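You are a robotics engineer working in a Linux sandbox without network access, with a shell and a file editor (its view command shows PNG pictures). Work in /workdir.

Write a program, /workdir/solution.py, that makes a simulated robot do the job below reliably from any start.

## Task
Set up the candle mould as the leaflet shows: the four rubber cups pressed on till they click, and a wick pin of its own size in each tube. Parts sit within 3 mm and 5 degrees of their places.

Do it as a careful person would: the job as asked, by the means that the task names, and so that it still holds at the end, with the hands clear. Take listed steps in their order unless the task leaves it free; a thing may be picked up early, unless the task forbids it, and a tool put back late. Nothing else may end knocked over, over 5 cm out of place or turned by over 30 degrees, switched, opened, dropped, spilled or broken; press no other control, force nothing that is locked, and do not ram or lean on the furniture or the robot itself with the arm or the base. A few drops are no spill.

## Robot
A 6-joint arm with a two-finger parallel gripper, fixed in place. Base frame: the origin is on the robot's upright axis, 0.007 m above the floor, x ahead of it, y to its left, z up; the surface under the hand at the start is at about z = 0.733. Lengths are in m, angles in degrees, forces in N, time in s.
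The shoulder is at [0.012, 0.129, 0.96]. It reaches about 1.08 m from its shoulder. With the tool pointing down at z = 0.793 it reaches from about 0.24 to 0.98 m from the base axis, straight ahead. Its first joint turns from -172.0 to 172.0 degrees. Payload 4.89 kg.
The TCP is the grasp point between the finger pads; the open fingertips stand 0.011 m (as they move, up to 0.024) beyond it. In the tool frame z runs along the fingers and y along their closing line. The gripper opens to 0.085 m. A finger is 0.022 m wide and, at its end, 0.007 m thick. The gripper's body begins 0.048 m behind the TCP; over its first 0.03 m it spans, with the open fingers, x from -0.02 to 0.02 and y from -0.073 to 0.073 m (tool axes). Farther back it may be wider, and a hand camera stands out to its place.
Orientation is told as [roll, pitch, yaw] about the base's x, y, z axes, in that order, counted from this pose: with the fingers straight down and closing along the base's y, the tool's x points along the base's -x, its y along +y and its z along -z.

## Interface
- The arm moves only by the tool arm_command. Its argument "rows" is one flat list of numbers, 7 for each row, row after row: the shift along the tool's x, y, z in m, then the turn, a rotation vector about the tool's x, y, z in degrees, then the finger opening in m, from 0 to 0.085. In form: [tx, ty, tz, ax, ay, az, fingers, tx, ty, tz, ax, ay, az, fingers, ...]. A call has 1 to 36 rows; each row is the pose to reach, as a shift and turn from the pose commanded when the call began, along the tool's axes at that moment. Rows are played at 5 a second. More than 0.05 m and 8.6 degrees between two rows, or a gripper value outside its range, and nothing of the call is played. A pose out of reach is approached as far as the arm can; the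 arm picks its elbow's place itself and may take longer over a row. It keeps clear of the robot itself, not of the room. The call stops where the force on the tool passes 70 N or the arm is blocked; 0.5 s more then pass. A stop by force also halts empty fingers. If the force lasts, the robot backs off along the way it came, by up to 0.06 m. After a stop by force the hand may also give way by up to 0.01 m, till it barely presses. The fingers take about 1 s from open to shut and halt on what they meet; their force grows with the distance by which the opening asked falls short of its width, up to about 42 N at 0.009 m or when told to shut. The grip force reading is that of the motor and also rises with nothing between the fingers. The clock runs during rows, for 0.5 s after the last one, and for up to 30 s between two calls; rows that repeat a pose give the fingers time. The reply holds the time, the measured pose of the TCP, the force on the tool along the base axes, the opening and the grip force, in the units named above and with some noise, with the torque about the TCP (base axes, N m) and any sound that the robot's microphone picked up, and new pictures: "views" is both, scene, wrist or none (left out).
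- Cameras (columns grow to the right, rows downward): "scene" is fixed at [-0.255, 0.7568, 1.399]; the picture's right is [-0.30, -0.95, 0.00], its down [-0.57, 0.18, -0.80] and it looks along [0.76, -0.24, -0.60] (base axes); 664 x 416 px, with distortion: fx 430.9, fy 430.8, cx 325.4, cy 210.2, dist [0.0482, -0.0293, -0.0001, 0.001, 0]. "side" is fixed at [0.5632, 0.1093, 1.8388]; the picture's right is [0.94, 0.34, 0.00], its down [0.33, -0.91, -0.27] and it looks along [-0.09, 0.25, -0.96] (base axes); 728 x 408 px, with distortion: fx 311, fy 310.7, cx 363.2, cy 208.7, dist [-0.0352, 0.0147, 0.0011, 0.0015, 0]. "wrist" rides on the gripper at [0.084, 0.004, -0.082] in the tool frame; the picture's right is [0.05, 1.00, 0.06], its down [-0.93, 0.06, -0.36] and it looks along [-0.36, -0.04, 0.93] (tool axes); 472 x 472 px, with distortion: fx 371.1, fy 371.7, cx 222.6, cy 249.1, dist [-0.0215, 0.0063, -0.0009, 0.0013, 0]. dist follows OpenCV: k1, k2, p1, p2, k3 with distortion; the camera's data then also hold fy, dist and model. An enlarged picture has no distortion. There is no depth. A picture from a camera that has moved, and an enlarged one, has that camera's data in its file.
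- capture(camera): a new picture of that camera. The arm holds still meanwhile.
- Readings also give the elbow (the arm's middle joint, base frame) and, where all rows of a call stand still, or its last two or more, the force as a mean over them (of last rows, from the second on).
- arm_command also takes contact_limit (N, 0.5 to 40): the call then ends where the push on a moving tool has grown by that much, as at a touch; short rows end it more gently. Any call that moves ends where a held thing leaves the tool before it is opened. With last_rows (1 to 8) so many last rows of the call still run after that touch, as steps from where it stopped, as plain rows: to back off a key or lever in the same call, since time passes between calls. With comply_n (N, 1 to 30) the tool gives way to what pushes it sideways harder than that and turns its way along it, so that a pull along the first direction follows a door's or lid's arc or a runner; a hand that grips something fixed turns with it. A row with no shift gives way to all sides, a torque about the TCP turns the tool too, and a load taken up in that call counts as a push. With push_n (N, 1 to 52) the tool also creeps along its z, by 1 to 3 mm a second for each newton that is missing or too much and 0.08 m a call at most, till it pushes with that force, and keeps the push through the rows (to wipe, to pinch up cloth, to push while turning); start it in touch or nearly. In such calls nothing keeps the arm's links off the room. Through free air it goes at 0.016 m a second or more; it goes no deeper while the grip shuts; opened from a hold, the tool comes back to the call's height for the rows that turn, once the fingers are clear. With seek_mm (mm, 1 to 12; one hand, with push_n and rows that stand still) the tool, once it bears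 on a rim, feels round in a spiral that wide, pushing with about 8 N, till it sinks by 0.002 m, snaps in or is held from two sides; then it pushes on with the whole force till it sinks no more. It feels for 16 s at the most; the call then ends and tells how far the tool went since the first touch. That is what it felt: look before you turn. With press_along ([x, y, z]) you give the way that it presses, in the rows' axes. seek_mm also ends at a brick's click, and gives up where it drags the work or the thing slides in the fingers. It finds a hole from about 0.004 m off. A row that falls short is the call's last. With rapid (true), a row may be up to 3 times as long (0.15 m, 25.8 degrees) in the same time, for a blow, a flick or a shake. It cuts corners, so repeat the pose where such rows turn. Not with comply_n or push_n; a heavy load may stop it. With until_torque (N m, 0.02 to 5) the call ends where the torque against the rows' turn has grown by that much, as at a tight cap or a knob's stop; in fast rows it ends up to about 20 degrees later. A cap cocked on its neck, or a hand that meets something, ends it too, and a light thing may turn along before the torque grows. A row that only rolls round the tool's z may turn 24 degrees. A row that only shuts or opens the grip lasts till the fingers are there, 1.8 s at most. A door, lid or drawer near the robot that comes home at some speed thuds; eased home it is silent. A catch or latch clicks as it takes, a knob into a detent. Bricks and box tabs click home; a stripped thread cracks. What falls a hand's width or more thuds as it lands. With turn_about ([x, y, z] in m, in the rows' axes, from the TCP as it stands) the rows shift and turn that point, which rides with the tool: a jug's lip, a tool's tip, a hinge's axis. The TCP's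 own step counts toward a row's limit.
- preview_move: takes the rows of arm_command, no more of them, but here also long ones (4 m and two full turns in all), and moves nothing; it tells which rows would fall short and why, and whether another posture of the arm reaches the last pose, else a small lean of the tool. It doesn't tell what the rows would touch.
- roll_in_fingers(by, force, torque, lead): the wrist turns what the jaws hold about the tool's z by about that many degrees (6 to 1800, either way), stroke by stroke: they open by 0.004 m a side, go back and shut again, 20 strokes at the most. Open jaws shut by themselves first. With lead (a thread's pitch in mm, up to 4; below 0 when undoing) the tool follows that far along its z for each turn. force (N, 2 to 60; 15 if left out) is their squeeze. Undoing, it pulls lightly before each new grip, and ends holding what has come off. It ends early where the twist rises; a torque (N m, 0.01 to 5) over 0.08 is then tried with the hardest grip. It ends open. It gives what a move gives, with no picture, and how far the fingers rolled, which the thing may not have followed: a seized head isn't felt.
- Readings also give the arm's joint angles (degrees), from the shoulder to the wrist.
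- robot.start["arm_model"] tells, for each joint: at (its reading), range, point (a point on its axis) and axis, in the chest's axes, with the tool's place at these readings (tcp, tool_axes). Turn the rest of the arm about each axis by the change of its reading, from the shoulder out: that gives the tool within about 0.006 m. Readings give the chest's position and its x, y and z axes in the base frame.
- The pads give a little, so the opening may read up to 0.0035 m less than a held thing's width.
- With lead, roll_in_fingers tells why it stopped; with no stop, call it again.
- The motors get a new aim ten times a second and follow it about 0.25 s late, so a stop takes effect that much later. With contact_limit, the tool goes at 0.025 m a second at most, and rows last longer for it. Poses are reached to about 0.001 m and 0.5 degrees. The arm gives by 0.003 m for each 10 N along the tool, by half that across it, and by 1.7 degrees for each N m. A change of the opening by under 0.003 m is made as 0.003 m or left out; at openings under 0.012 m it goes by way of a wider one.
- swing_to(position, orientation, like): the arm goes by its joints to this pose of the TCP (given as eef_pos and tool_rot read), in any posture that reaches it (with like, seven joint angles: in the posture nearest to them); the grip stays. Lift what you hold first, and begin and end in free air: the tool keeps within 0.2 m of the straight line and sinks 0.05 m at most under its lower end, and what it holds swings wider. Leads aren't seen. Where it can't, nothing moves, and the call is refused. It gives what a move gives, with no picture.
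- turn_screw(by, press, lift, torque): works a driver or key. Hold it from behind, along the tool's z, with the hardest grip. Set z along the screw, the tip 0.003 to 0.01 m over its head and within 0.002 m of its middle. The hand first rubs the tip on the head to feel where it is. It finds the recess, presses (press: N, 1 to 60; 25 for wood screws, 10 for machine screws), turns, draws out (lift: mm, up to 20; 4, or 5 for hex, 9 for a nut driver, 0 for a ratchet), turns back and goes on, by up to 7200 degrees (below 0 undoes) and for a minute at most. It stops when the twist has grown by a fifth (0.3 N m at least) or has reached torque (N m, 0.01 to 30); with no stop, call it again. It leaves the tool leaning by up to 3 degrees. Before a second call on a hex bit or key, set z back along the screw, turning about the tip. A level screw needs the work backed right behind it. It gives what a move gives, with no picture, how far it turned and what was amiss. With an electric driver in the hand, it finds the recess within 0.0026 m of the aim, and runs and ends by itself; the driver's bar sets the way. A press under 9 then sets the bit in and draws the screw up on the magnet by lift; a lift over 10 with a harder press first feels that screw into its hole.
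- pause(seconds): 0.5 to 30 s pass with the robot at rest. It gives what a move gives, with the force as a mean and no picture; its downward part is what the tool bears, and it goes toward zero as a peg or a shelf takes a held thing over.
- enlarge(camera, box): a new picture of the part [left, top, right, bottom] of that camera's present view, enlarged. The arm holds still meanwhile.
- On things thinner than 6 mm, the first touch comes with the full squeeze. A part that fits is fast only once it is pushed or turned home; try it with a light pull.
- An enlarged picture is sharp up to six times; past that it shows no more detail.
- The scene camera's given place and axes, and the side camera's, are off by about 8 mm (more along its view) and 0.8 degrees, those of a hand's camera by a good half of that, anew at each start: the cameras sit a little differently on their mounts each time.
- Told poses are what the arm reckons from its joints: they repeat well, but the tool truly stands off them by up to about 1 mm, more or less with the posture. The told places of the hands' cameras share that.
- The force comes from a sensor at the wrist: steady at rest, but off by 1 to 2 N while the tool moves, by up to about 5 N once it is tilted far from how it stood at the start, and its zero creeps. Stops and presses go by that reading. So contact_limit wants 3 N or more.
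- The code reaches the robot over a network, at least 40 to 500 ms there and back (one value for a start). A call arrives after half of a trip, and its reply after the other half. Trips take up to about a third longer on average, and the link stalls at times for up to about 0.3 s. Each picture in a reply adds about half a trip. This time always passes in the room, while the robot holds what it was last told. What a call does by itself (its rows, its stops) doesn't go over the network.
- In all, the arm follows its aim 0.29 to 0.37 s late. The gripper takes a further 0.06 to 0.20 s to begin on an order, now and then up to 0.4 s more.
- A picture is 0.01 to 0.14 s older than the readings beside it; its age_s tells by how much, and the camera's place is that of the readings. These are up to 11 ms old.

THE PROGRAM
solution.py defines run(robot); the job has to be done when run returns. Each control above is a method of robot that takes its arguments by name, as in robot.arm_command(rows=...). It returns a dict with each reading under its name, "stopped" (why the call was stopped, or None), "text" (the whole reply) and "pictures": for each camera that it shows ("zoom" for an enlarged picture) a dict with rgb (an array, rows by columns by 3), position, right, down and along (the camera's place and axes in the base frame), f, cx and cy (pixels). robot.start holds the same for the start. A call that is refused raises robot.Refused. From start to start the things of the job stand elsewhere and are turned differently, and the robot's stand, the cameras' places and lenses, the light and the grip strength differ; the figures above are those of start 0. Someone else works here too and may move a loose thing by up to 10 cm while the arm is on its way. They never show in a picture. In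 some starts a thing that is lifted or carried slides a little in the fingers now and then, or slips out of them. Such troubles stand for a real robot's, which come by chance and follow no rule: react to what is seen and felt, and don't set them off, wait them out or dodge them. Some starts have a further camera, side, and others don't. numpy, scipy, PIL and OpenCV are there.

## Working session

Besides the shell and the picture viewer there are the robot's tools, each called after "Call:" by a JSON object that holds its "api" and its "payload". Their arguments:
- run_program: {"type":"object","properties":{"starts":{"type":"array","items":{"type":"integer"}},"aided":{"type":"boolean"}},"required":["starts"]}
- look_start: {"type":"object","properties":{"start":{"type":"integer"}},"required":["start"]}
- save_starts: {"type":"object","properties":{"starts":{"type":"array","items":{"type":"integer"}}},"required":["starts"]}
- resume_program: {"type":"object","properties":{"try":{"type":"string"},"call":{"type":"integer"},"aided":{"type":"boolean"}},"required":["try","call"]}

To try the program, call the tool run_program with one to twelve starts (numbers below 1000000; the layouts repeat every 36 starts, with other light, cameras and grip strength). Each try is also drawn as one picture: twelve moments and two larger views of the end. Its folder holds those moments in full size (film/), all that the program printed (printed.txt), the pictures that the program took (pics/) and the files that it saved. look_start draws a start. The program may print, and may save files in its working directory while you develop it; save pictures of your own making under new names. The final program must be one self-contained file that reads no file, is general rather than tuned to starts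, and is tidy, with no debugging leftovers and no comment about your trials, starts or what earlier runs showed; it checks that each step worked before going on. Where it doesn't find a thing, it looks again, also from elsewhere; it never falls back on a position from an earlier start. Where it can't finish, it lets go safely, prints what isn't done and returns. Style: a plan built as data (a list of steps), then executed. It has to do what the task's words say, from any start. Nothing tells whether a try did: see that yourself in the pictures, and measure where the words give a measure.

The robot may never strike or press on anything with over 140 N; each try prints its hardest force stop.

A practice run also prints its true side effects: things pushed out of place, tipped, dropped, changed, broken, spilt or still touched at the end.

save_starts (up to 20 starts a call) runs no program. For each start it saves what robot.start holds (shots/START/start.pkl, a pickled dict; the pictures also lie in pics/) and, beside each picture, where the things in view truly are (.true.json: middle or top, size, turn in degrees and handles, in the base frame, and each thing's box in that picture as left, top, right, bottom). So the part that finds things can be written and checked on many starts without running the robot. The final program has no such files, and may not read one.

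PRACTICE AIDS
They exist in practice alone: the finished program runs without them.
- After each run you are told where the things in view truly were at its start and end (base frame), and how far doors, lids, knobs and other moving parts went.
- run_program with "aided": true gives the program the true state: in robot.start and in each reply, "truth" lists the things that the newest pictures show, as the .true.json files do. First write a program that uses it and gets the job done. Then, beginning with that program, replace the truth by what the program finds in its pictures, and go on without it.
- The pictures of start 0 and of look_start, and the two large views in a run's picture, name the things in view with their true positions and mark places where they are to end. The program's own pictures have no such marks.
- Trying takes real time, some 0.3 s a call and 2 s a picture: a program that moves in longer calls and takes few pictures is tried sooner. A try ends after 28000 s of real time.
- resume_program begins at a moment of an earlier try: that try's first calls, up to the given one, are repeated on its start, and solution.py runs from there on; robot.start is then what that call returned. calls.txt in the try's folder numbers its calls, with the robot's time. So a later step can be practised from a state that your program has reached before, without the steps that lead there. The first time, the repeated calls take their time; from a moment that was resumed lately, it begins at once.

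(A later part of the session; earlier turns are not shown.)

Call:
{"api": "run_program", "payload": {"starts": [134,135,136,137]}}

```text
start 134: the program ran to its end; ended at 944 s after 541 calls; force stops 0; side effects: none; picture: runs/046_start134/film.png
truly, at the start (base frame, m): candle mould base middle [0.539, 0.409, 0.76], turned -138.0 degrees; oak upright middle [0.306, 0.705, 0.805], turned -49.0 degrees; oak upright middle [0.398, 0.626, 0.805], turned 131.0 degrees; holed rail middle [0.411, 0.725, 0.766], turned -49.0 degrees; slim pewter tube middle [0.597, 0.281, 0.757], turned -32.0 degrees; slim wick pin middle [0.67, 0.304, 0.759], turned -170.0 degrees; stout pewter tube middle [0.903, 0.1, 0.798], turned 61.0 degrees; stout wick pin middle [0.76, 0.016, 0.756], turned -143.0 degrees; stout pewter tube middle [0.834, 0.116, 0.806], turned 127.0 degrees; stout wick pin middle [0.681, 0.107, 0.756], turned -133.0 degrees; slim pewter tube middle [0.704, 0.135, 0.757], turned -136.0 degrees; slim wick pin middle [0.628, 0.197, 0.759], turned 25.0 degrees; rubber cup middle [0.279, 0.774, 0.76], turned 76.0 degrees; rubber cup middle [0.359, 0.518, 0.76], turned -14.0 degrees; rubber cup middle [0.42, 0.569, 0.76], turned -103.0 degrees; rubber cup middle [0.264, 0.605, 0.752], turned 26.0 degrees
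truly, at the end (base frame, m): candle mould base middle [0.539, 0.409, 0.76], turned -138.0 degrees; oak upright middle [0.625, 0.486, 0.809], turned -48.0 degrees; oak upright middle [0.451, 0.332, 0.809], turned 132.0 degrees; holed rail middle [0.538, 0.409, 0.848], turned -138.0 degrees; slim pewter tube middle [0.596, 0.461, 0.819], turned 67.0 degrees; slim wick pin middle [0.48, 0.358, 0.863], turned 88.0 degrees; stout pewter tube middle [0.559, 0.428, 0.819], turned 151.0 degrees; stout wick pin middle [0.559, 0.427, 0.863], turned 118.0 degrees; stout pewter tube middle [0.517, 0.391, 0.819], turned -12.0 degrees; stout wick pin middle [0.517, 0.391, 0.863], turned 119.0 degrees; slim pewter tube middle [0.481, 0.358, 0.819], turned 120.0 degrees; slim wick pin middle [0.596, 0.46, 0.863], turned 145.0 degrees; rubber cup middle [0.559, 0.427, 0.764], turned -33.0 degrees; rubber cup middle [0.518, 0.39, 0.764], turned 17.0 degrees; rubber cup middle [0.596, 0.46, 0.764], turned -165.0 degrees; rubber cup middle [0.481, 0.357, 0.764], turned -144.0 degrees
The candle mould is set up.

start 135: the program ran to its end; ended at 1130 s after 528 calls; force stops 0; side effects: none; picture: runs/046_start135/film.png
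truly, at the start (base frame, m): candle mould base middle [0.421, 0.519, 0.753], turned -129.0 degrees; oak upright middle [0.121, 0.794, 0.797], turned 141.0 degrees; oak upright middle [0.224, 0.709, 0.797], turned 141.0 degrees; holed rail middle [0.219, 0.809, 0.758], turned -39.0 degrees; slim pewter tube middle [0.487, 0.338, 0.749], turned 107.0 degrees; slim wick pin middle [0.552, 0.395, 0.776], turned 17.0 degrees; stout pewter tube middle [0.633, 0.19, 0.791], turned 101.0 degrees; stout wick pin middle [0.852, 0.331, 0.749], turned 93.0 degrees; stout pewter tube middle [0.754, 0.264, 0.798], turned 111.0 degrees; stout wick pin middle [0.697, 0.139, 0.749], turned -7.0 degrees; slim pewter tube middle [0.566, 0.424, 0.755], turned 53.0 degrees; slim wick pin middle [0.512, 0.295, 0.752], turned -138.0 degrees; rubber cup middle [0.1, 0.757, 0.753], turned -94.0 degrees; rubber cup middle [0.142, 0.671, 0.753], turned -36.0 degrees; rubber cup middle [0.147, 0.624, 0.748], turned 26.0 degrees; rubber cup middle [0.23, 0.572, 0.745], turned -36.0 degrees
truly, at the end (base frame, m): candle mould base middle [0.421, 0.519, 0.753], turned -129.0 degrees; oak upright middle [0.349, 0.428, 0.801], turned -39.0 degrees; oak upright middle [0.494, 0.609, 0.801], turned -39.0 degrees; holed rail middle [0.422, 0.518, 0.84], turned -129.0 degrees; slim pewter tube middle [0.373, 0.458, 0.811], turned -23.0 degrees; slim wick pin middle [0.373, 0.458, 0.856], turned -98.0 degrees; stout pewter tube middle [0.439, 0.54, 0.811], turned -107.0 degrees; stout wick pin middle [0.44, 0.539, 0.856], turned -106.0 degrees; stout pewter tube middle [0.405, 0.497, 0.811], turned -167.0 degrees; stout wick pin middle [0.406, 0.497, 0.856], turned -84.0 degrees; slim pewter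 tube middle [0.47, 0.578, 0.811], turned -87.0 degrees; slim wick pin middle [0.469, 0.578, 0.856], turned -112.0 degrees; rubber cup middle [0.439, 0.54, 0.756], turned -127.0 degrees; rubber cup middle [0.404, 0.497, 0.756], turned -106.0 degrees; rubber cup middle [0.47, 0.579, 0.756], turned 13.0 degrees; rubber cup middle [0.373, 0.458, 0.756], turned -171.0 degrees
The candle mould is set up.

start 136: the program ran to its end; ended at 1169 s after 655 calls; force stops 0; side effects: none; picture: runs/046_start136/film.png
truly, at the start (base frame, m): candle mould base middle [0.486, 0.543, 0.763], turned 47.0 degrees; oak upright middle [0.162, 0.813, 0.806], turned 142.0 degrees; oak upright middle [0.255, 0.713, 0.806], turned 140.0 degrees; holed rail middle [0.257, 0.831, 0.768], turned -38.0 degrees; slim pewter tube middle [0.574, 0.287, 0.76], turned 20.0 degrees; slim wick pin middle [0.648, 0.506, 0.762], turned 124.0 degrees; stout pewter tube middle [0.835, 0.239, 0.8], turned 169.0 degrees; stout wick pin middle [0.894, 0.343, 0.759], turned -53.0 degrees; stout pewter tube middle [0.745, 0.156, 0.8], turned 167.0 degrees; stout wick pin middle [0.681, 0.249, 0.759], turned 24.0 degrees; slim pewter tube middle [0.724, 0.356, 0.767], turned 46.0 degrees; slim wick pin middle [0.548, 0.343, 0.763], turned 176.0 degrees; rubber cup middle [0.123, 0.84, 0.763], turned 25.0 degrees; rubber cup middle [0.269, 0.597, 0.755], turned -82.0 degrees; rubber cup middle [0.317, 0.654, 0.755], turned -8.0 degrees; rubber cup middle [0.175, 0.688, 0.763], turned -52.0 degrees
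truly, at the end (base frame, m): candle mould base middle [0.486, 0.543, 0.763], turned 47.0 degrees; oak upright middle [0.562, 0.626, 0.81], turned -43.0 degrees; oak upright middle [0.409, 0.46, 0.81], turned 137.0 degrees; holed rail middle [0.486, 0.543, 0.848], turned -133.0 degrees; slim pewter tube middle [0.536, 0.598, 0.82], turned -178.0 degrees; slim wick pin middle [0.536, 0.598, 0.863], turned -108.0 degrees; stout pewter tube middle [0.468, 0.523, 0.82], turned 66.0 degrees; stout wick pin middle [0.504, 0.563, 0.863], turned -43.0 degrees; stout pewter tube middle [0.504, 0.563, 0.82], turned 164.0 degrees; stout wick pin middle [0.468, 0.522, 0.863], turned 103.0 degrees; slim pewter tube middle [0.435, 0.488, 0.82], turned -12.0 degrees; slim wick pin middle [0.435, 0.488, 0.863], turned -59.0 degrees; rubber cup middle [0.435, 0.488, 0.767], turned -38.0 degrees; rubber cup middle [0.504, 0.563, 0.767], turned 22.0 degrees; rubber cup middle [0.537, 0.598, 0.767], turned -131.0 degrees; rubber cup middle [0.468, 0.523, 0.767], turned -82.0 degrees
The candle mould is set up.

start 137: the program ran to its end; ended at 1193 s after 604 calls; force stops 0; side effects: none; picture: runs/046_start137/film.png
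truly, at the start (base frame, m): candle mould base middle [0.391, 0.623, 0.761], turned -43.0 degrees; oak upright middle [0.088, 0.862, 0.807], turned 137.0 degrees; oak upright middle [0.19, 0.768, 0.807], turned 137.0 degrees; holed rail middle [0.191, 0.871, 0.767], turned -43.0 degrees; slim pewter tube middle [0.55, 0.571, 0.757], turned -45.0 degrees; slim wick pin middle [0.541, 0.427, 0.768], turned 55.0 degrees; stout pewter tube middle [0.788, 0.393, 0.8], turned -106.0 degrees; stout wick pin middle [0.603, 0.209, 0.757], turned -129.0 degrees; stout pewter tube middle [0.536, 0.269, 0.8], turned -92.0 degrees; stout wick pin middle [0.766, 0.263, 0.757], turned -79.0 degrees; slim pewter tube middle [0.424, 0.392, 0.757], turned 50.0 degrees; slim wick pin middle [0.496, 0.407, 0.784], turned 30.0 degrees; rubber cup middle [0.029, 0.845, 0.761], turned -80.0 degrees; rubber cup middle [0.046, 0.742, 0.757], turned -144.0 degrees; rubber cup middle [0.132, 0.694, 0.761], turned 25.0 degrees; rubber cup middle [0.165, 0.688, 0.761], turned 40.0 degrees
truly, at the end (base frame, m): candle mould base middle [0.391, 0.623, 0.761], turned -43.0 degrees; oak upright middle [0.303, 0.705, 0.811], turned 47.0 degrees; oak upright middle [0.48, 0.542, 0.811], turned -133.0 degrees; holed rail middle [0.392, 0.623, 0.851], turned -43.0 degrees; slim pewter tube middle [0.334, 0.677, 0.822], turned 128.0 degrees; slim wick pin middle [0.451, 0.568, 0.868], turned -54.0 degrees; stout pewter tube middle [0.371, 0.643, 0.822], turned -1.0 degrees; stout wick pin middle [0.372, 0.643, 0.868], turned 134.0 degrees; stout pewter tube middle [0.413, 0.604, 0.822], turned -48.0 degrees; stout wick pin middle [0.413, 0.604, 0.868], turned -96.0 degrees; slim pewter tube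 middle [0.451, 0.569, 0.822], turned 102.0 degrees; slim wick pin middle [0.335, 0.677, 0.868], turned -8.0 degrees; rubber cup middle [0.412, 0.604, 0.765], turned -61.0 degrees; rubber cup middle [0.45, 0.569, 0.765], turned 145.0 degrees; rubber cup middle [0.37, 0.643, 0.765], turned 161.0 degrees; rubber cup middle [0.332, 0.677, 0.765], turned -1.0 degrees
The candle mould is set up.
```

```bash
cd /workdir && ls runs | tail -5 && rm -f runs/046*/pics/* && md5sum solution.py
```

```text
045_start133
046_start134
046_start135
046_start136
046_start137
aeee0bb50416b205391fe8f6ef80a272  solution.py
```

Call:
{"api": "run_program", "payload": {"starts": [138,139,140,141]}}

```text
start 138: the program ran to its end; ended at 1171 s after 607 calls; force stops 0; side effects: none; picture: runs/047_start138/film.png
truly, at the start (base frame, m): candle mould base middle [0.664, 0.54, 0.756], turned -153.0 degrees; oak upright middle [0.264, 0.784, 0.8], turned 132.0 degrees; oak upright middle [0.353, 0.686, 0.8], turned 132.0 degrees; holed rail middle [0.364, 0.785, 0.761], turned -48.0 degrees; slim pewter tube middle [0.625, 0.209, 0.752], turned 44.0 degrees; slim wick pin middle [0.545, 0.276, 0.755], turned 60.0 degrees; stout pewter tube middle [0.937, 0.208, 0.794], turned 175.0 degrees; stout wick pin middle [0.769, 0.21, 0.763], turned 98.0 degrees; stout pewter tube middle [0.731, 0.057, 0.794], turned -173.0 degrees; stout wick pin middle [0.681, 0.089, 0.752], turned 5.0 degrees; slim pewter tube middle [0.651, 0.372, 0.758], turned -150.0 degrees; slim wick pin middle [0.598, 0.32, 0.764], turned -11.0 degrees; rubber cup middle [0.184, 0.673, 0.748], turned -131.0 degrees; rubber cup middle [0.284, 0.636, 0.756], turned 109.0 degrees; rubber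 cup middle [0.409, 0.621, 0.748], turned 18.0 degrees; rubber cup middle [0.352, 0.573, 0.748], turned 88.0 degrees
truly, at the end (base frame, m): candle mould base middle [0.664, 0.54, 0.756], turned -153.0 degrees; oak upright middle [0.561, 0.488, 0.804], turned -63.0 degrees; oak upright middle [0.767, 0.593, 0.804], turned -63.0 degrees; holed rail middle [0.664, 0.54, 0.843], turned 27.0 degrees; slim pewter tube middle [0.594, 0.505, 0.815], turned 130.0 degrees; slim wick pin middle [0.594, 0.505, 0.859], turned 128.0 degrees; stout pewter tube middle [0.689, 0.553, 0.815], turned 177.0 degrees; stout wick pin middle [0.689, 0.553, 0.859], turned 73.0 degrees; stout pewter tube middle [0.639, 0.528, 0.815], turned -117.0 degrees; stout wick pin middle [0.639, 0.528, 0.859], turned 170.0 degrees; slim pewter tube middle [0.732, 0.574, 0.815], turned 121.0 degrees; slim wick pin middle [0.732, 0.574, 0.859], turned 93.0 degrees; rubber cup middle [0.689, 0.553, 0.76], turned -168.0 degrees; rubber cup middle [0.595, 0.505, 0.76], turned 46.0 degrees; rubber cup middle [0.639, 0.528, 0.76], turned -88.0 degrees; rubber cup middle [0.733, 0.575, 0.76], turned 2.0 degrees
The candle mould is set up.

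start 139: the program ran to its end; ended at 1130 s after 594 calls; force stops 0; side effects: none; picture: runs/047_start139/film.png
truly, at the start (base frame, m): candle mould base middle [0.562, 0.492, 0.762], turned -158.0 degrees; oak upright middle [0.276, 0.826, 0.807], turned 132.0 degrees; oak upright middle [0.365, 0.726, 0.807], turned 132.0 degrees; holed rail middle [0.376, 0.826, 0.768], turned -48.0 degrees; slim pewter tube middle [0.697, 0.357, 0.766], turned -150.0 degrees; slim wick pin middle [0.735, 0.335, 0.769], turned -168.0 degrees; stout pewter tube middle [0.894, 0.139, 0.8], turned -40.0 degrees; stout wick pin middle [0.916, 0.32, 0.758], turned -142.0 degrees; stout pewter tube middle [0.742, 0.147, 0.8], turned 94.0 degrees; stout wick pin middle [0.785, 0.262, 0.769], turned 136.0 degrees; slim pewter tube middle [0.659, 0.204, 0.758], turned 53.0 degrees; slim wick pin middle [0.566, 0.329, 0.761], turned 37.0 degrees; rubber cup middle [0.252, 0.869, 0.762], turned 87.0 degrees; rubber cup middle [0.357, 0.638, 0.762], turned -39.0 degrees; rubber cup middle [0.324, 0.622, 0.762], turned -108.0 degrees; rubber cup middle [0.408, 0.687, 0.762], turned 42.0 degrees
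truly, at the end (base frame, m): candle mould base middle [0.562, 0.492, 0.762], turned -158.0 degrees; oak upright middle [0.67, 0.537, 0.811], turned 112.0 degrees; oak upright middle [0.454, 0.448, 0.811], turned -68.0 degrees; holed rail middle [0.562, 0.492, 0.85], turned -157.0 degrees; slim pewter tube middle [0.49, 0.462, 0.821], turned -25.0 degrees; slim wick pin middle [0.491, 0.462, 0.866], turned 155.0 degrees; stout pewter tube middle [0.536, 0.481, 0.821], turned -82.0 degrees; stout wick pin middle [0.588, 0.503, 0.866], turned -47.0 degrees; stout pewter tube middle [0.588, 0.503, 0.821], turned 96.0 degrees; stout wick pin middle [0.537, 0.481, 0.866], turned -15.0 degrees; slim pewter tube middle [0.633, 0.522, 0.821], turned 114.0 degrees; slim wick pin middle [0.632, 0.522, 0.866], turned 166.0 degrees; rubber cup middle [0.49, 0.462, 0.766], turned 20.0 degrees; rubber cup middle [0.634, 0.522, 0.766], turned 168.0 degrees; rubber cup middle [0.588, 0.503, 0.766], turned 158.0 degrees; rubber cup middle [0.536, 0.481, 0.766], turned -53.0 degrees
The candle mould is set up.

start 140: the program ran to its end; ended at 1076 s after 570 calls; force stops 0; side effects: none; picture: runs/047_start140/film.png
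truly, at the start (base frame, m): candle mould base middle [0.484, 0.525, 0.756], turned -128.0 degrees; oak upright middle [0.136, 0.78, 0.799], turned 140.0 degrees; oak upright middle [0.236, 0.697, 0.799], turned 140.0 degrees; holed rail middle [0.232, 0.794, 0.761], turned -40.0 degrees; slim pewter tube middle [0.495, 0.391, 0.752], turned 4.0 degrees; slim wick pin middle [0.536, 0.295, 0.755], turned -76.0 degrees; stout pewter tube middle [0.727, 0.343, 0.8], turned 126.0 degrees; stout wick pin middle [0.832, 0.327, 0.752], turned -84.0 degrees; stout pewter tube middle [0.639, 0.203, 0.793], turned -29.0 degrees; stout wick pin middle [0.719, 0.164, 0.752], turned 88.0 degrees; slim pewter tube middle [0.559, 0.252, 0.752], turned -46.0 degrees; slim wick pin middle [0.601, 0.385, 0.762], turned -119.0 degrees; rubber cup middle [0.09, 0.816, 0.756], turned -144.0 degrees; rubber cup middle [0.15, 0.679, 0.756], turned 135.0 degrees; rubber cup middle [0.254, 0.564, 0.748], turned 23.0 degrees; rubber cup middle [0.288, 0.616, 0.748], turned -73.0 degrees
truly, at the end (base frame, m): candle mould base middle [0.484, 0.525, 0.756], turned -128.0 degrees; oak upright middle [0.554, 0.614, 0.803], turned -38.0 degrees; oak upright middle [0.415, 0.435, 0.803], turned -38.0 degrees; holed rail middle [0.485, 0.525, 0.841], turned -128.0 degrees; slim pewter tube middle [0.439, 0.465, 0.813], turned 27.0 degrees; slim wick pin middle [0.531, 0.583, 0.856], turned 164.0 degrees; stout pewter tube middle [0.502, 0.546, 0.813], turned -173.0 degrees; stout wick pin middle [0.468, 0.503, 0.856], turned 29.0 degrees; stout pewter tube middle [0.468, 0.503, 0.813], turned 4.0 degrees; stout wick pin middle [0.501, 0.546, 0.856], turned 114.0 degrees; slim pewter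 tube middle [0.531, 0.584, 0.813], turned 52.0 degrees; slim wick pin middle [0.439, 0.464, 0.856], turned 94.0 degrees; rubber cup middle [0.468, 0.503, 0.759], turned -160.0 degrees; rubber cup middle [0.438, 0.465, 0.759], turned 68.0 degrees; rubber cup middle [0.501, 0.546, 0.759], turned -162.0 degrees; rubber cup middle [0.53, 0.584, 0.759], turned -123.0 degrees
The candle mould is set up.

start 141: the program ran to its end; ended at 1057 s after 566 calls; force stops 0; side effects: none; picture: runs/047_start141/film.png
truly, at the start (base frame, m): candle mould base middle [0.666, 0.53, 0.754], turned -125.0 degrees; oak upright middle [0.304, 0.753, 0.8], turned 139.0 degrees; oak upright middle [0.409, 0.662, 0.8], turned 139.0 degrees; holed rail middle [0.407, 0.765, 0.76], turned -41.0 degrees; slim pewter tube middle [0.824, 0.315, 0.758], turned 31.0 degrees; slim wick pin middle [0.712, 0.214, 0.753], turned 165.0 degrees; stout pewter tube middle [0.987, 0.292, 0.793], turned 174.0 degrees; stout wick pin middle [0.906, 0.166, 0.778], turned 10.0 degrees; stout pewter tube middle [0.999, 0.15, 0.793], turned 68.0 degrees; stout wick pin middle [0.775, 0.156, 0.75], turned -72.0 degrees; slim pewter tube middle [0.776, 0.353, 0.758], turned 30.0 degrees; slim wick pin middle [0.688, 0.26, 0.747], turned 137.0 degrees; rubber cup middle [0.238, 0.742, 0.754], turned -41.0 degrees; rubber cup middle [0.341, 0.585, 0.754], turned 5.0 degrees; rubber cup middle [0.383, 0.543, 0.754], turned 103.0 degrees; rubber cup middle [0.348, 0.73, 0.754], turned -71.0 degrees
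truly, at the end (base frame, m): candle mould base middle [0.666, 0.53, 0.754], turned -125.0 degrees; oak upright middle [0.597, 0.431, 0.804], turned -35.0 degrees; oak upright middle [0.736, 0.629, 0.804], turned -35.0 degrees; holed rail middle [0.667, 0.53, 0.845], turned 55.0 degrees; slim pewter tube middle [0.713, 0.596, 0.815], turned 102.0 degrees; slim wick pin middle [0.713, 0.596, 0.861], turned 43.0 degrees; stout pewter tube middle [0.684, 0.554, 0.815], turned 137.0 degrees; stout wick pin middle [0.651, 0.506, 0.861], turned 127.0 degrees; stout pewter tube middle [0.651, 0.506, 0.815], turned -18.0 degrees; stout wick pin middle [0.684, 0.554, 0.861], turned 6.0 degrees; slim pewter tube middle [0.622, 0.465, 0.815], turned -171.0 degrees; slim wick pin middle [0.622, 0.465, 0.861], turned 1.0 degrees; rubber cup middle [0.683, 0.554, 0.758], turned 144.0 degrees; rubber cup middle [0.65, 0.507, 0.758], turned 72.0 degrees; rubber cup middle [0.62, 0.464, 0.758], turned 125.0 degrees; rubber cup middle [0.712, 0.596, 0.758], turned 173.0 degrees
The candle mould is set up.
```

```bash
cd /workdir && rm -f runs/047*/pics/* && md5sum solution.py && for d in runs/04[567]*; do cmp -s $d/solution.py solution.py || echo differs $d; done; python3 - <<'EOF'
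import numpy as np,glob,re,cv2
from itertools import groupby
# true end places in mm: base x y z yaw | upright x y z yaw (2) | rail x y z yaw | tube,pin (slim,stout,stout,slim) | cups
E={128:"658 311 745 22 763 354 793 -68 553 267 793 112 658 310 831 -158 728 338 803 589 281 846 633 300 803 634 301 846 683 320 803 683 321 846 588 281 803 729 339 846 683 321 749 633 300 749 588 282 749 728 339 749",
129:"539 529 760 -132 462 445 808 138 616 613 808 138 539 529 846 48 489 474 818 591 586 861 557 549 818 521 510 861 521 509 818 557 550 861 591 586 818 489 474 861 590 585 764 488 473 764 557 549 764 521 509 764",
132:"591 401 764 70 631 512 814 -20 551 290 814 160 591 401 854 -110 564 328 825 617 476 870 581 374 825 599 427 870 600 427 825 581 375 870 616 475 825 564 327 870 564 327 768 600 428 768 581 375 768 618 475 768",
133:"532 465 760 17 645 499 809 -73 420 431 809 -73 533 465 849 16 458 443 820 458 443 865 560 474 820 560 474 865 506 457 820 506 458 865 607 488 820 607 488 865 506 457 764 607 487 764 559 473 764 458 442 764",
134:"539 409 760 -138 625 486 809 -48 451 332 809 132 538 409 848 -138 596 461 819 480 358 863 559 428 819 559 427 863 517 391 819 517 391 863 481 358 819 596 460 863 559 427 764 518 390 764 596 460 764 481 357 764",
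135:"421 519 753 -129 349 428 801 -39 494 609 801 -39 422 518 840 -129 373 458 811 373 458 856 439 540 811 440 539 856 405 497 811 406 497 856 470 578 811 469 578 856 439 540 756 404 497 756 470 579 756 373 458 756",
136:"486 543 763 47 562 626 810 -43 409 460 810 137 486 543 848 -133 536 598 820 536 598 863 468 523 820 504 563 863 504 563 820 468 522 863 435 488 820 435 488 863 435 488 767 504 563 767 537 598 767 468 523 767",
137:"391 623 761 -43 303 705 811 47 480 542 811 -133 392 623 851 -43 334 677 822 451 568 868 371 643 822 372 643 868 413 604 822 413 604 868 451 569 822 335 677 868 412 604 765 450 569 765 370 643 765 332 677 765",
138:"664 540 756 -153 561 488 804 -63 767 593 804 -63 664 540 843 27 594 505 815 594 505 859 689 553 815 689 553 859 639 528 815 639 528 859 732 574 815 732 574 859 689 553 760 595 505 760 639 528 760 733 575 760",
139:"562 492 762 -158 670 537 811 112 454 448 811 -68 562 492 850 -157 490 462 821 491 462 866 536 481 821 588 503 866 588 503 821 537 481 866 633 522 821 632 522 866 490 462 766 634 522 766 588 503 766 536 481 766",
140:"484 525 756 -128 554 614 803 -38 415 435 803 -38 485 525 841 -128 439 465 813 531 583 856 502 546 813 468 503 856 468 503 813 501 546 856 531 584 813 439 464 856 468 503 759 438 465 759 501 546 759 530 584 759",
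141:"666 530 754 -125 597 431 804 -35 736 629 804 -35 667 530 845 55 713 596 815 713 596 861 684 554 815 651 506 861 651 506 815 684 554 861 622 465 815 622 465 861 683 554 758 650 507 758 620 464 758 712 596 758"}
for s,t in E.items():
    v=np.array(t.split(),float); F=v[:16].reshape(4,4); P=np.vstack([F[1:,:3],v[16:].reshape(-1,3)])-F[0,:3]
    a=np.radians(F[0,3]); L=P@np.array([[np.cos(a),-np.sin(a),0],[np.sin(a),np.cos(a),0],[0,0,1]]); k=abs(L[0,0]-L[1,0])/244
    xs=np.array([122,122,0,81,81,29,29,29,29,81,81]+[29 if abs(x)<50 else 81 for x in L[11:,0]])*np.sign(L[:,0])
    zs=np.array([66.7,66.7,107.7]+[77.7,124.2]*4+[20]*4)-16
    d=np.linalg.norm(L-k*np.c_[xs,0*xs,zs],axis=1); yaw=np.abs((F[1:,3]-F[0,3]-(90,90,0)+90)%180-90).max()
    print(s,'worst %.1f mm, yaw %.0f, seats all distinct %s'%(d.max(),yaw,all(sorted(xs[i])==[-81,-29,29,81] for i in (np.s_[3:11:2],np.s_[4:11:2],np.s_[11:]))))
for d in sorted(glob.glob('runs/04[2-7]*')):
    g=''.join(str(min(9,len(list(x)))) for k,x in groupby(l.split()[-1] for l in open(d+'/calls.txt') if l.strip()) if k=='enlarge')
    body=g[g.index('11114'):]
    print(d[5:],'searches after the survey:',len(re.findall('4{3,}',body))-1)
ims=[]
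for d in sorted(glob.glob('runs/04[567]*')):
    im=cv2.imread(sorted(glob.glob(d+'/film/*'))[-1]); im=cv2.resize(im,(440,276),interpolation=cv2.INTER_AREA); cv2.putText(im,d[-3:],(5,20),0,.6,(0,255,255),2); ims.append(im)
cv2.imwrite('v/ends.png',np.vstack([np.hstack(ims[i:i+4]) for i in (0,4,8)])); print(sorted(glob.glob(d+'/film/*'))[-3:])
EOF
```

```text
aeee0bb50416b205391fe8f6ef80a272  solution.py
128 worst 2.0 mm, yaw 0, seats all distinct True
129 worst 1.6 mm, yaw 0, seats all distinct True
132 worst 2.3 mm, yaw 0, seats all distinct True
133 worst 1.7 mm, yaw 1, seats all distinct True
134 worst 2.0 mm, yaw 0, seats all distinct True
135 worst 2.4 mm, yaw 0, seats all distinct True
136 worst 1.4 mm, yaw 0, seats all distinct True
137 worst 2.5 mm, yaw 0, seats all distinct True
138 worst 1.7 mm, yaw 0, seats all distinct True
139 worst 2.2 mm, yaw 1, seats all distinct True
140 worst 2.2 mm, yaw 0, seats all distinct True
141 worst 2.2 mm, yaw 0, seats all distinct True
042_start117 searches after the survey: 0
042_start118 searches after the survey: 20
042_start119 searches after the survey: 1
042_start120 searches after the survey: 0
043_start121 searches after the survey: 3
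043_start122 searches after the survey: 1
043_start123 searches after the survey: 0
043_start124 searches after the survey: 0
044_start125 searches after the survey: 0
044_start126 searches after the survey: 1
044_start127 searches after the survey: 2
044_start131 searches after the survey: 1
045_start128 searches after the survey: 1
045_start129 searches after the survey: 4
045_start132 searches after the survey: 0
045_start133 searches after the survey: 1
046_start134 searches after the survey: 1
046_start135 searches after the survey: 0
046_start136 searches after the survey: 2
046_start137 searches after the survey: 1
047_start138 searches after the survey: 1
047_start139 searches after the survey: 1
047_start140 searches after the survey: 1
047_start141 searches after the survey: 1
['runs/047_start141/film/09_732s.png', 'runs/047_start141/film/10_954s.png', 'runs/047_start141/film/11_1057s.png']
```

View /workdir/v/ends.png

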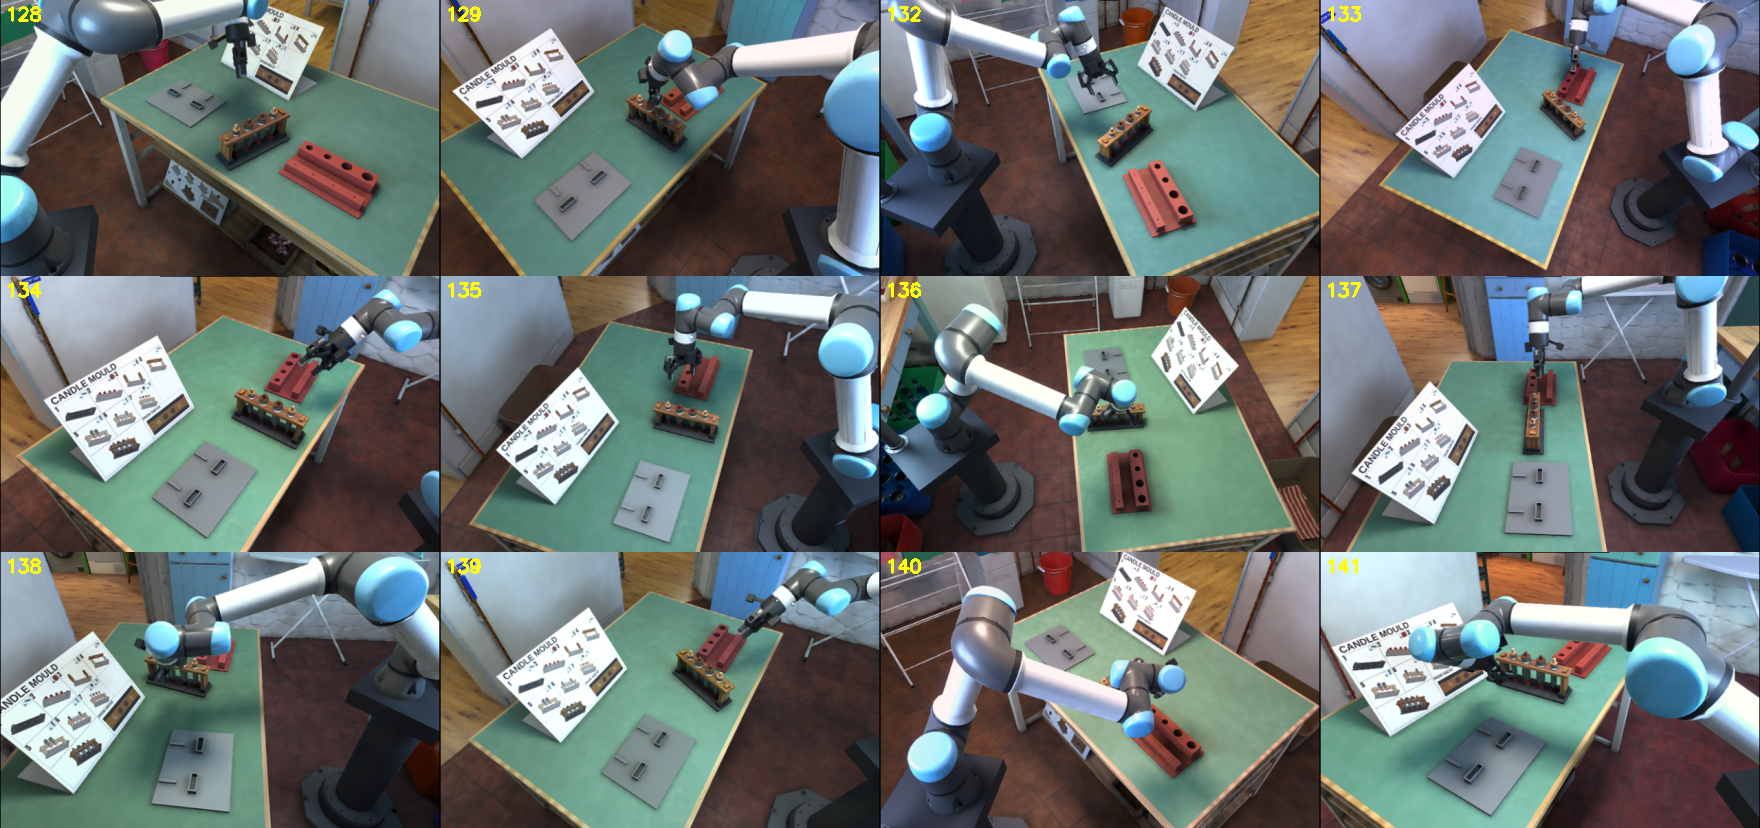

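```bash
cd /workdir && python3 -c "
import cv2,numpy as np
cv2.imwrite('v/ends2.png',np.hstack([cv2.imread('runs/%s/film.png'%d)[600:,740:1180] for d in ('046_start136','047_start140')]))" && md5sum solution.py && tail -32 solution.py
```

```text
aeee0bb50416b205391fe8f6ef80a272  solution.py

# ---------------------------------------------------------------- the plan

class Step(NamedTuple):
    title: str
    action: Callable
    arguments: tuple = ()


SIZES = {-29: "stout", 29: "stout", -81: "slim", 81: "slim"}
FRAME = [*(Seat("upright", x) for x in SOCKETS), Seat("rail", 0)]
FILLING = [Seat(f"{size} {family}", x) for family in ("tube", "pin") for x, size in SIZES.items()]
SEATS = [*(Seat("cup", x) for x in STUDS), *FRAME, *FILLING]
PLAN = [
    Step("find the base and the parts", Job.survey),
    Step("move parts away that lie on or against the base", Job.clear_base),
    *(Step(f"fit the {seat.kind} at {seat.x:+d} mm", Job.fit_part, (seat,)) for seat in SEATS),
    Step("check the finished mould", Job.check_mould),
]


def run(robot):
    """Carries out the plan, and tells what is left undone if a step fails for good."""
    job = Job(robot)
    for number, step in enumerate(PLAN):
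        try:
            step.action(job, *step.arguments)
        except DeadEnd as trouble:
            job.give_up()
            print(f"Stopped, as {trouble}. Not done: {'; '.join(step.title for step in PLAN[number:])}.")
            return
    print("The candle mould is set up.")
```

View /workdir/v/ends2.png

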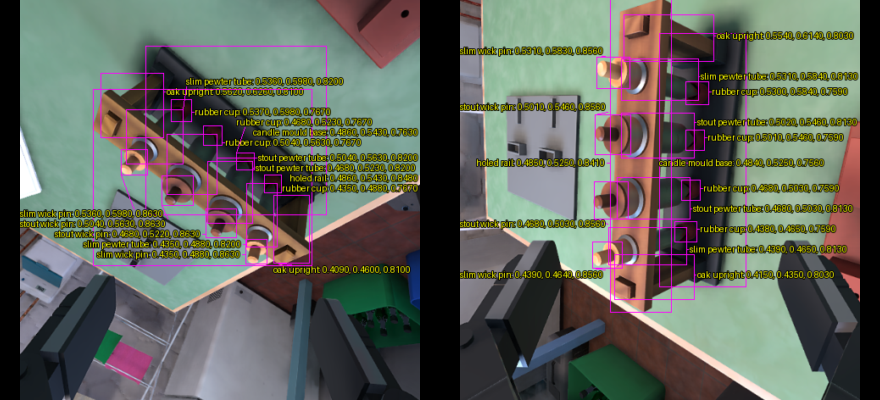

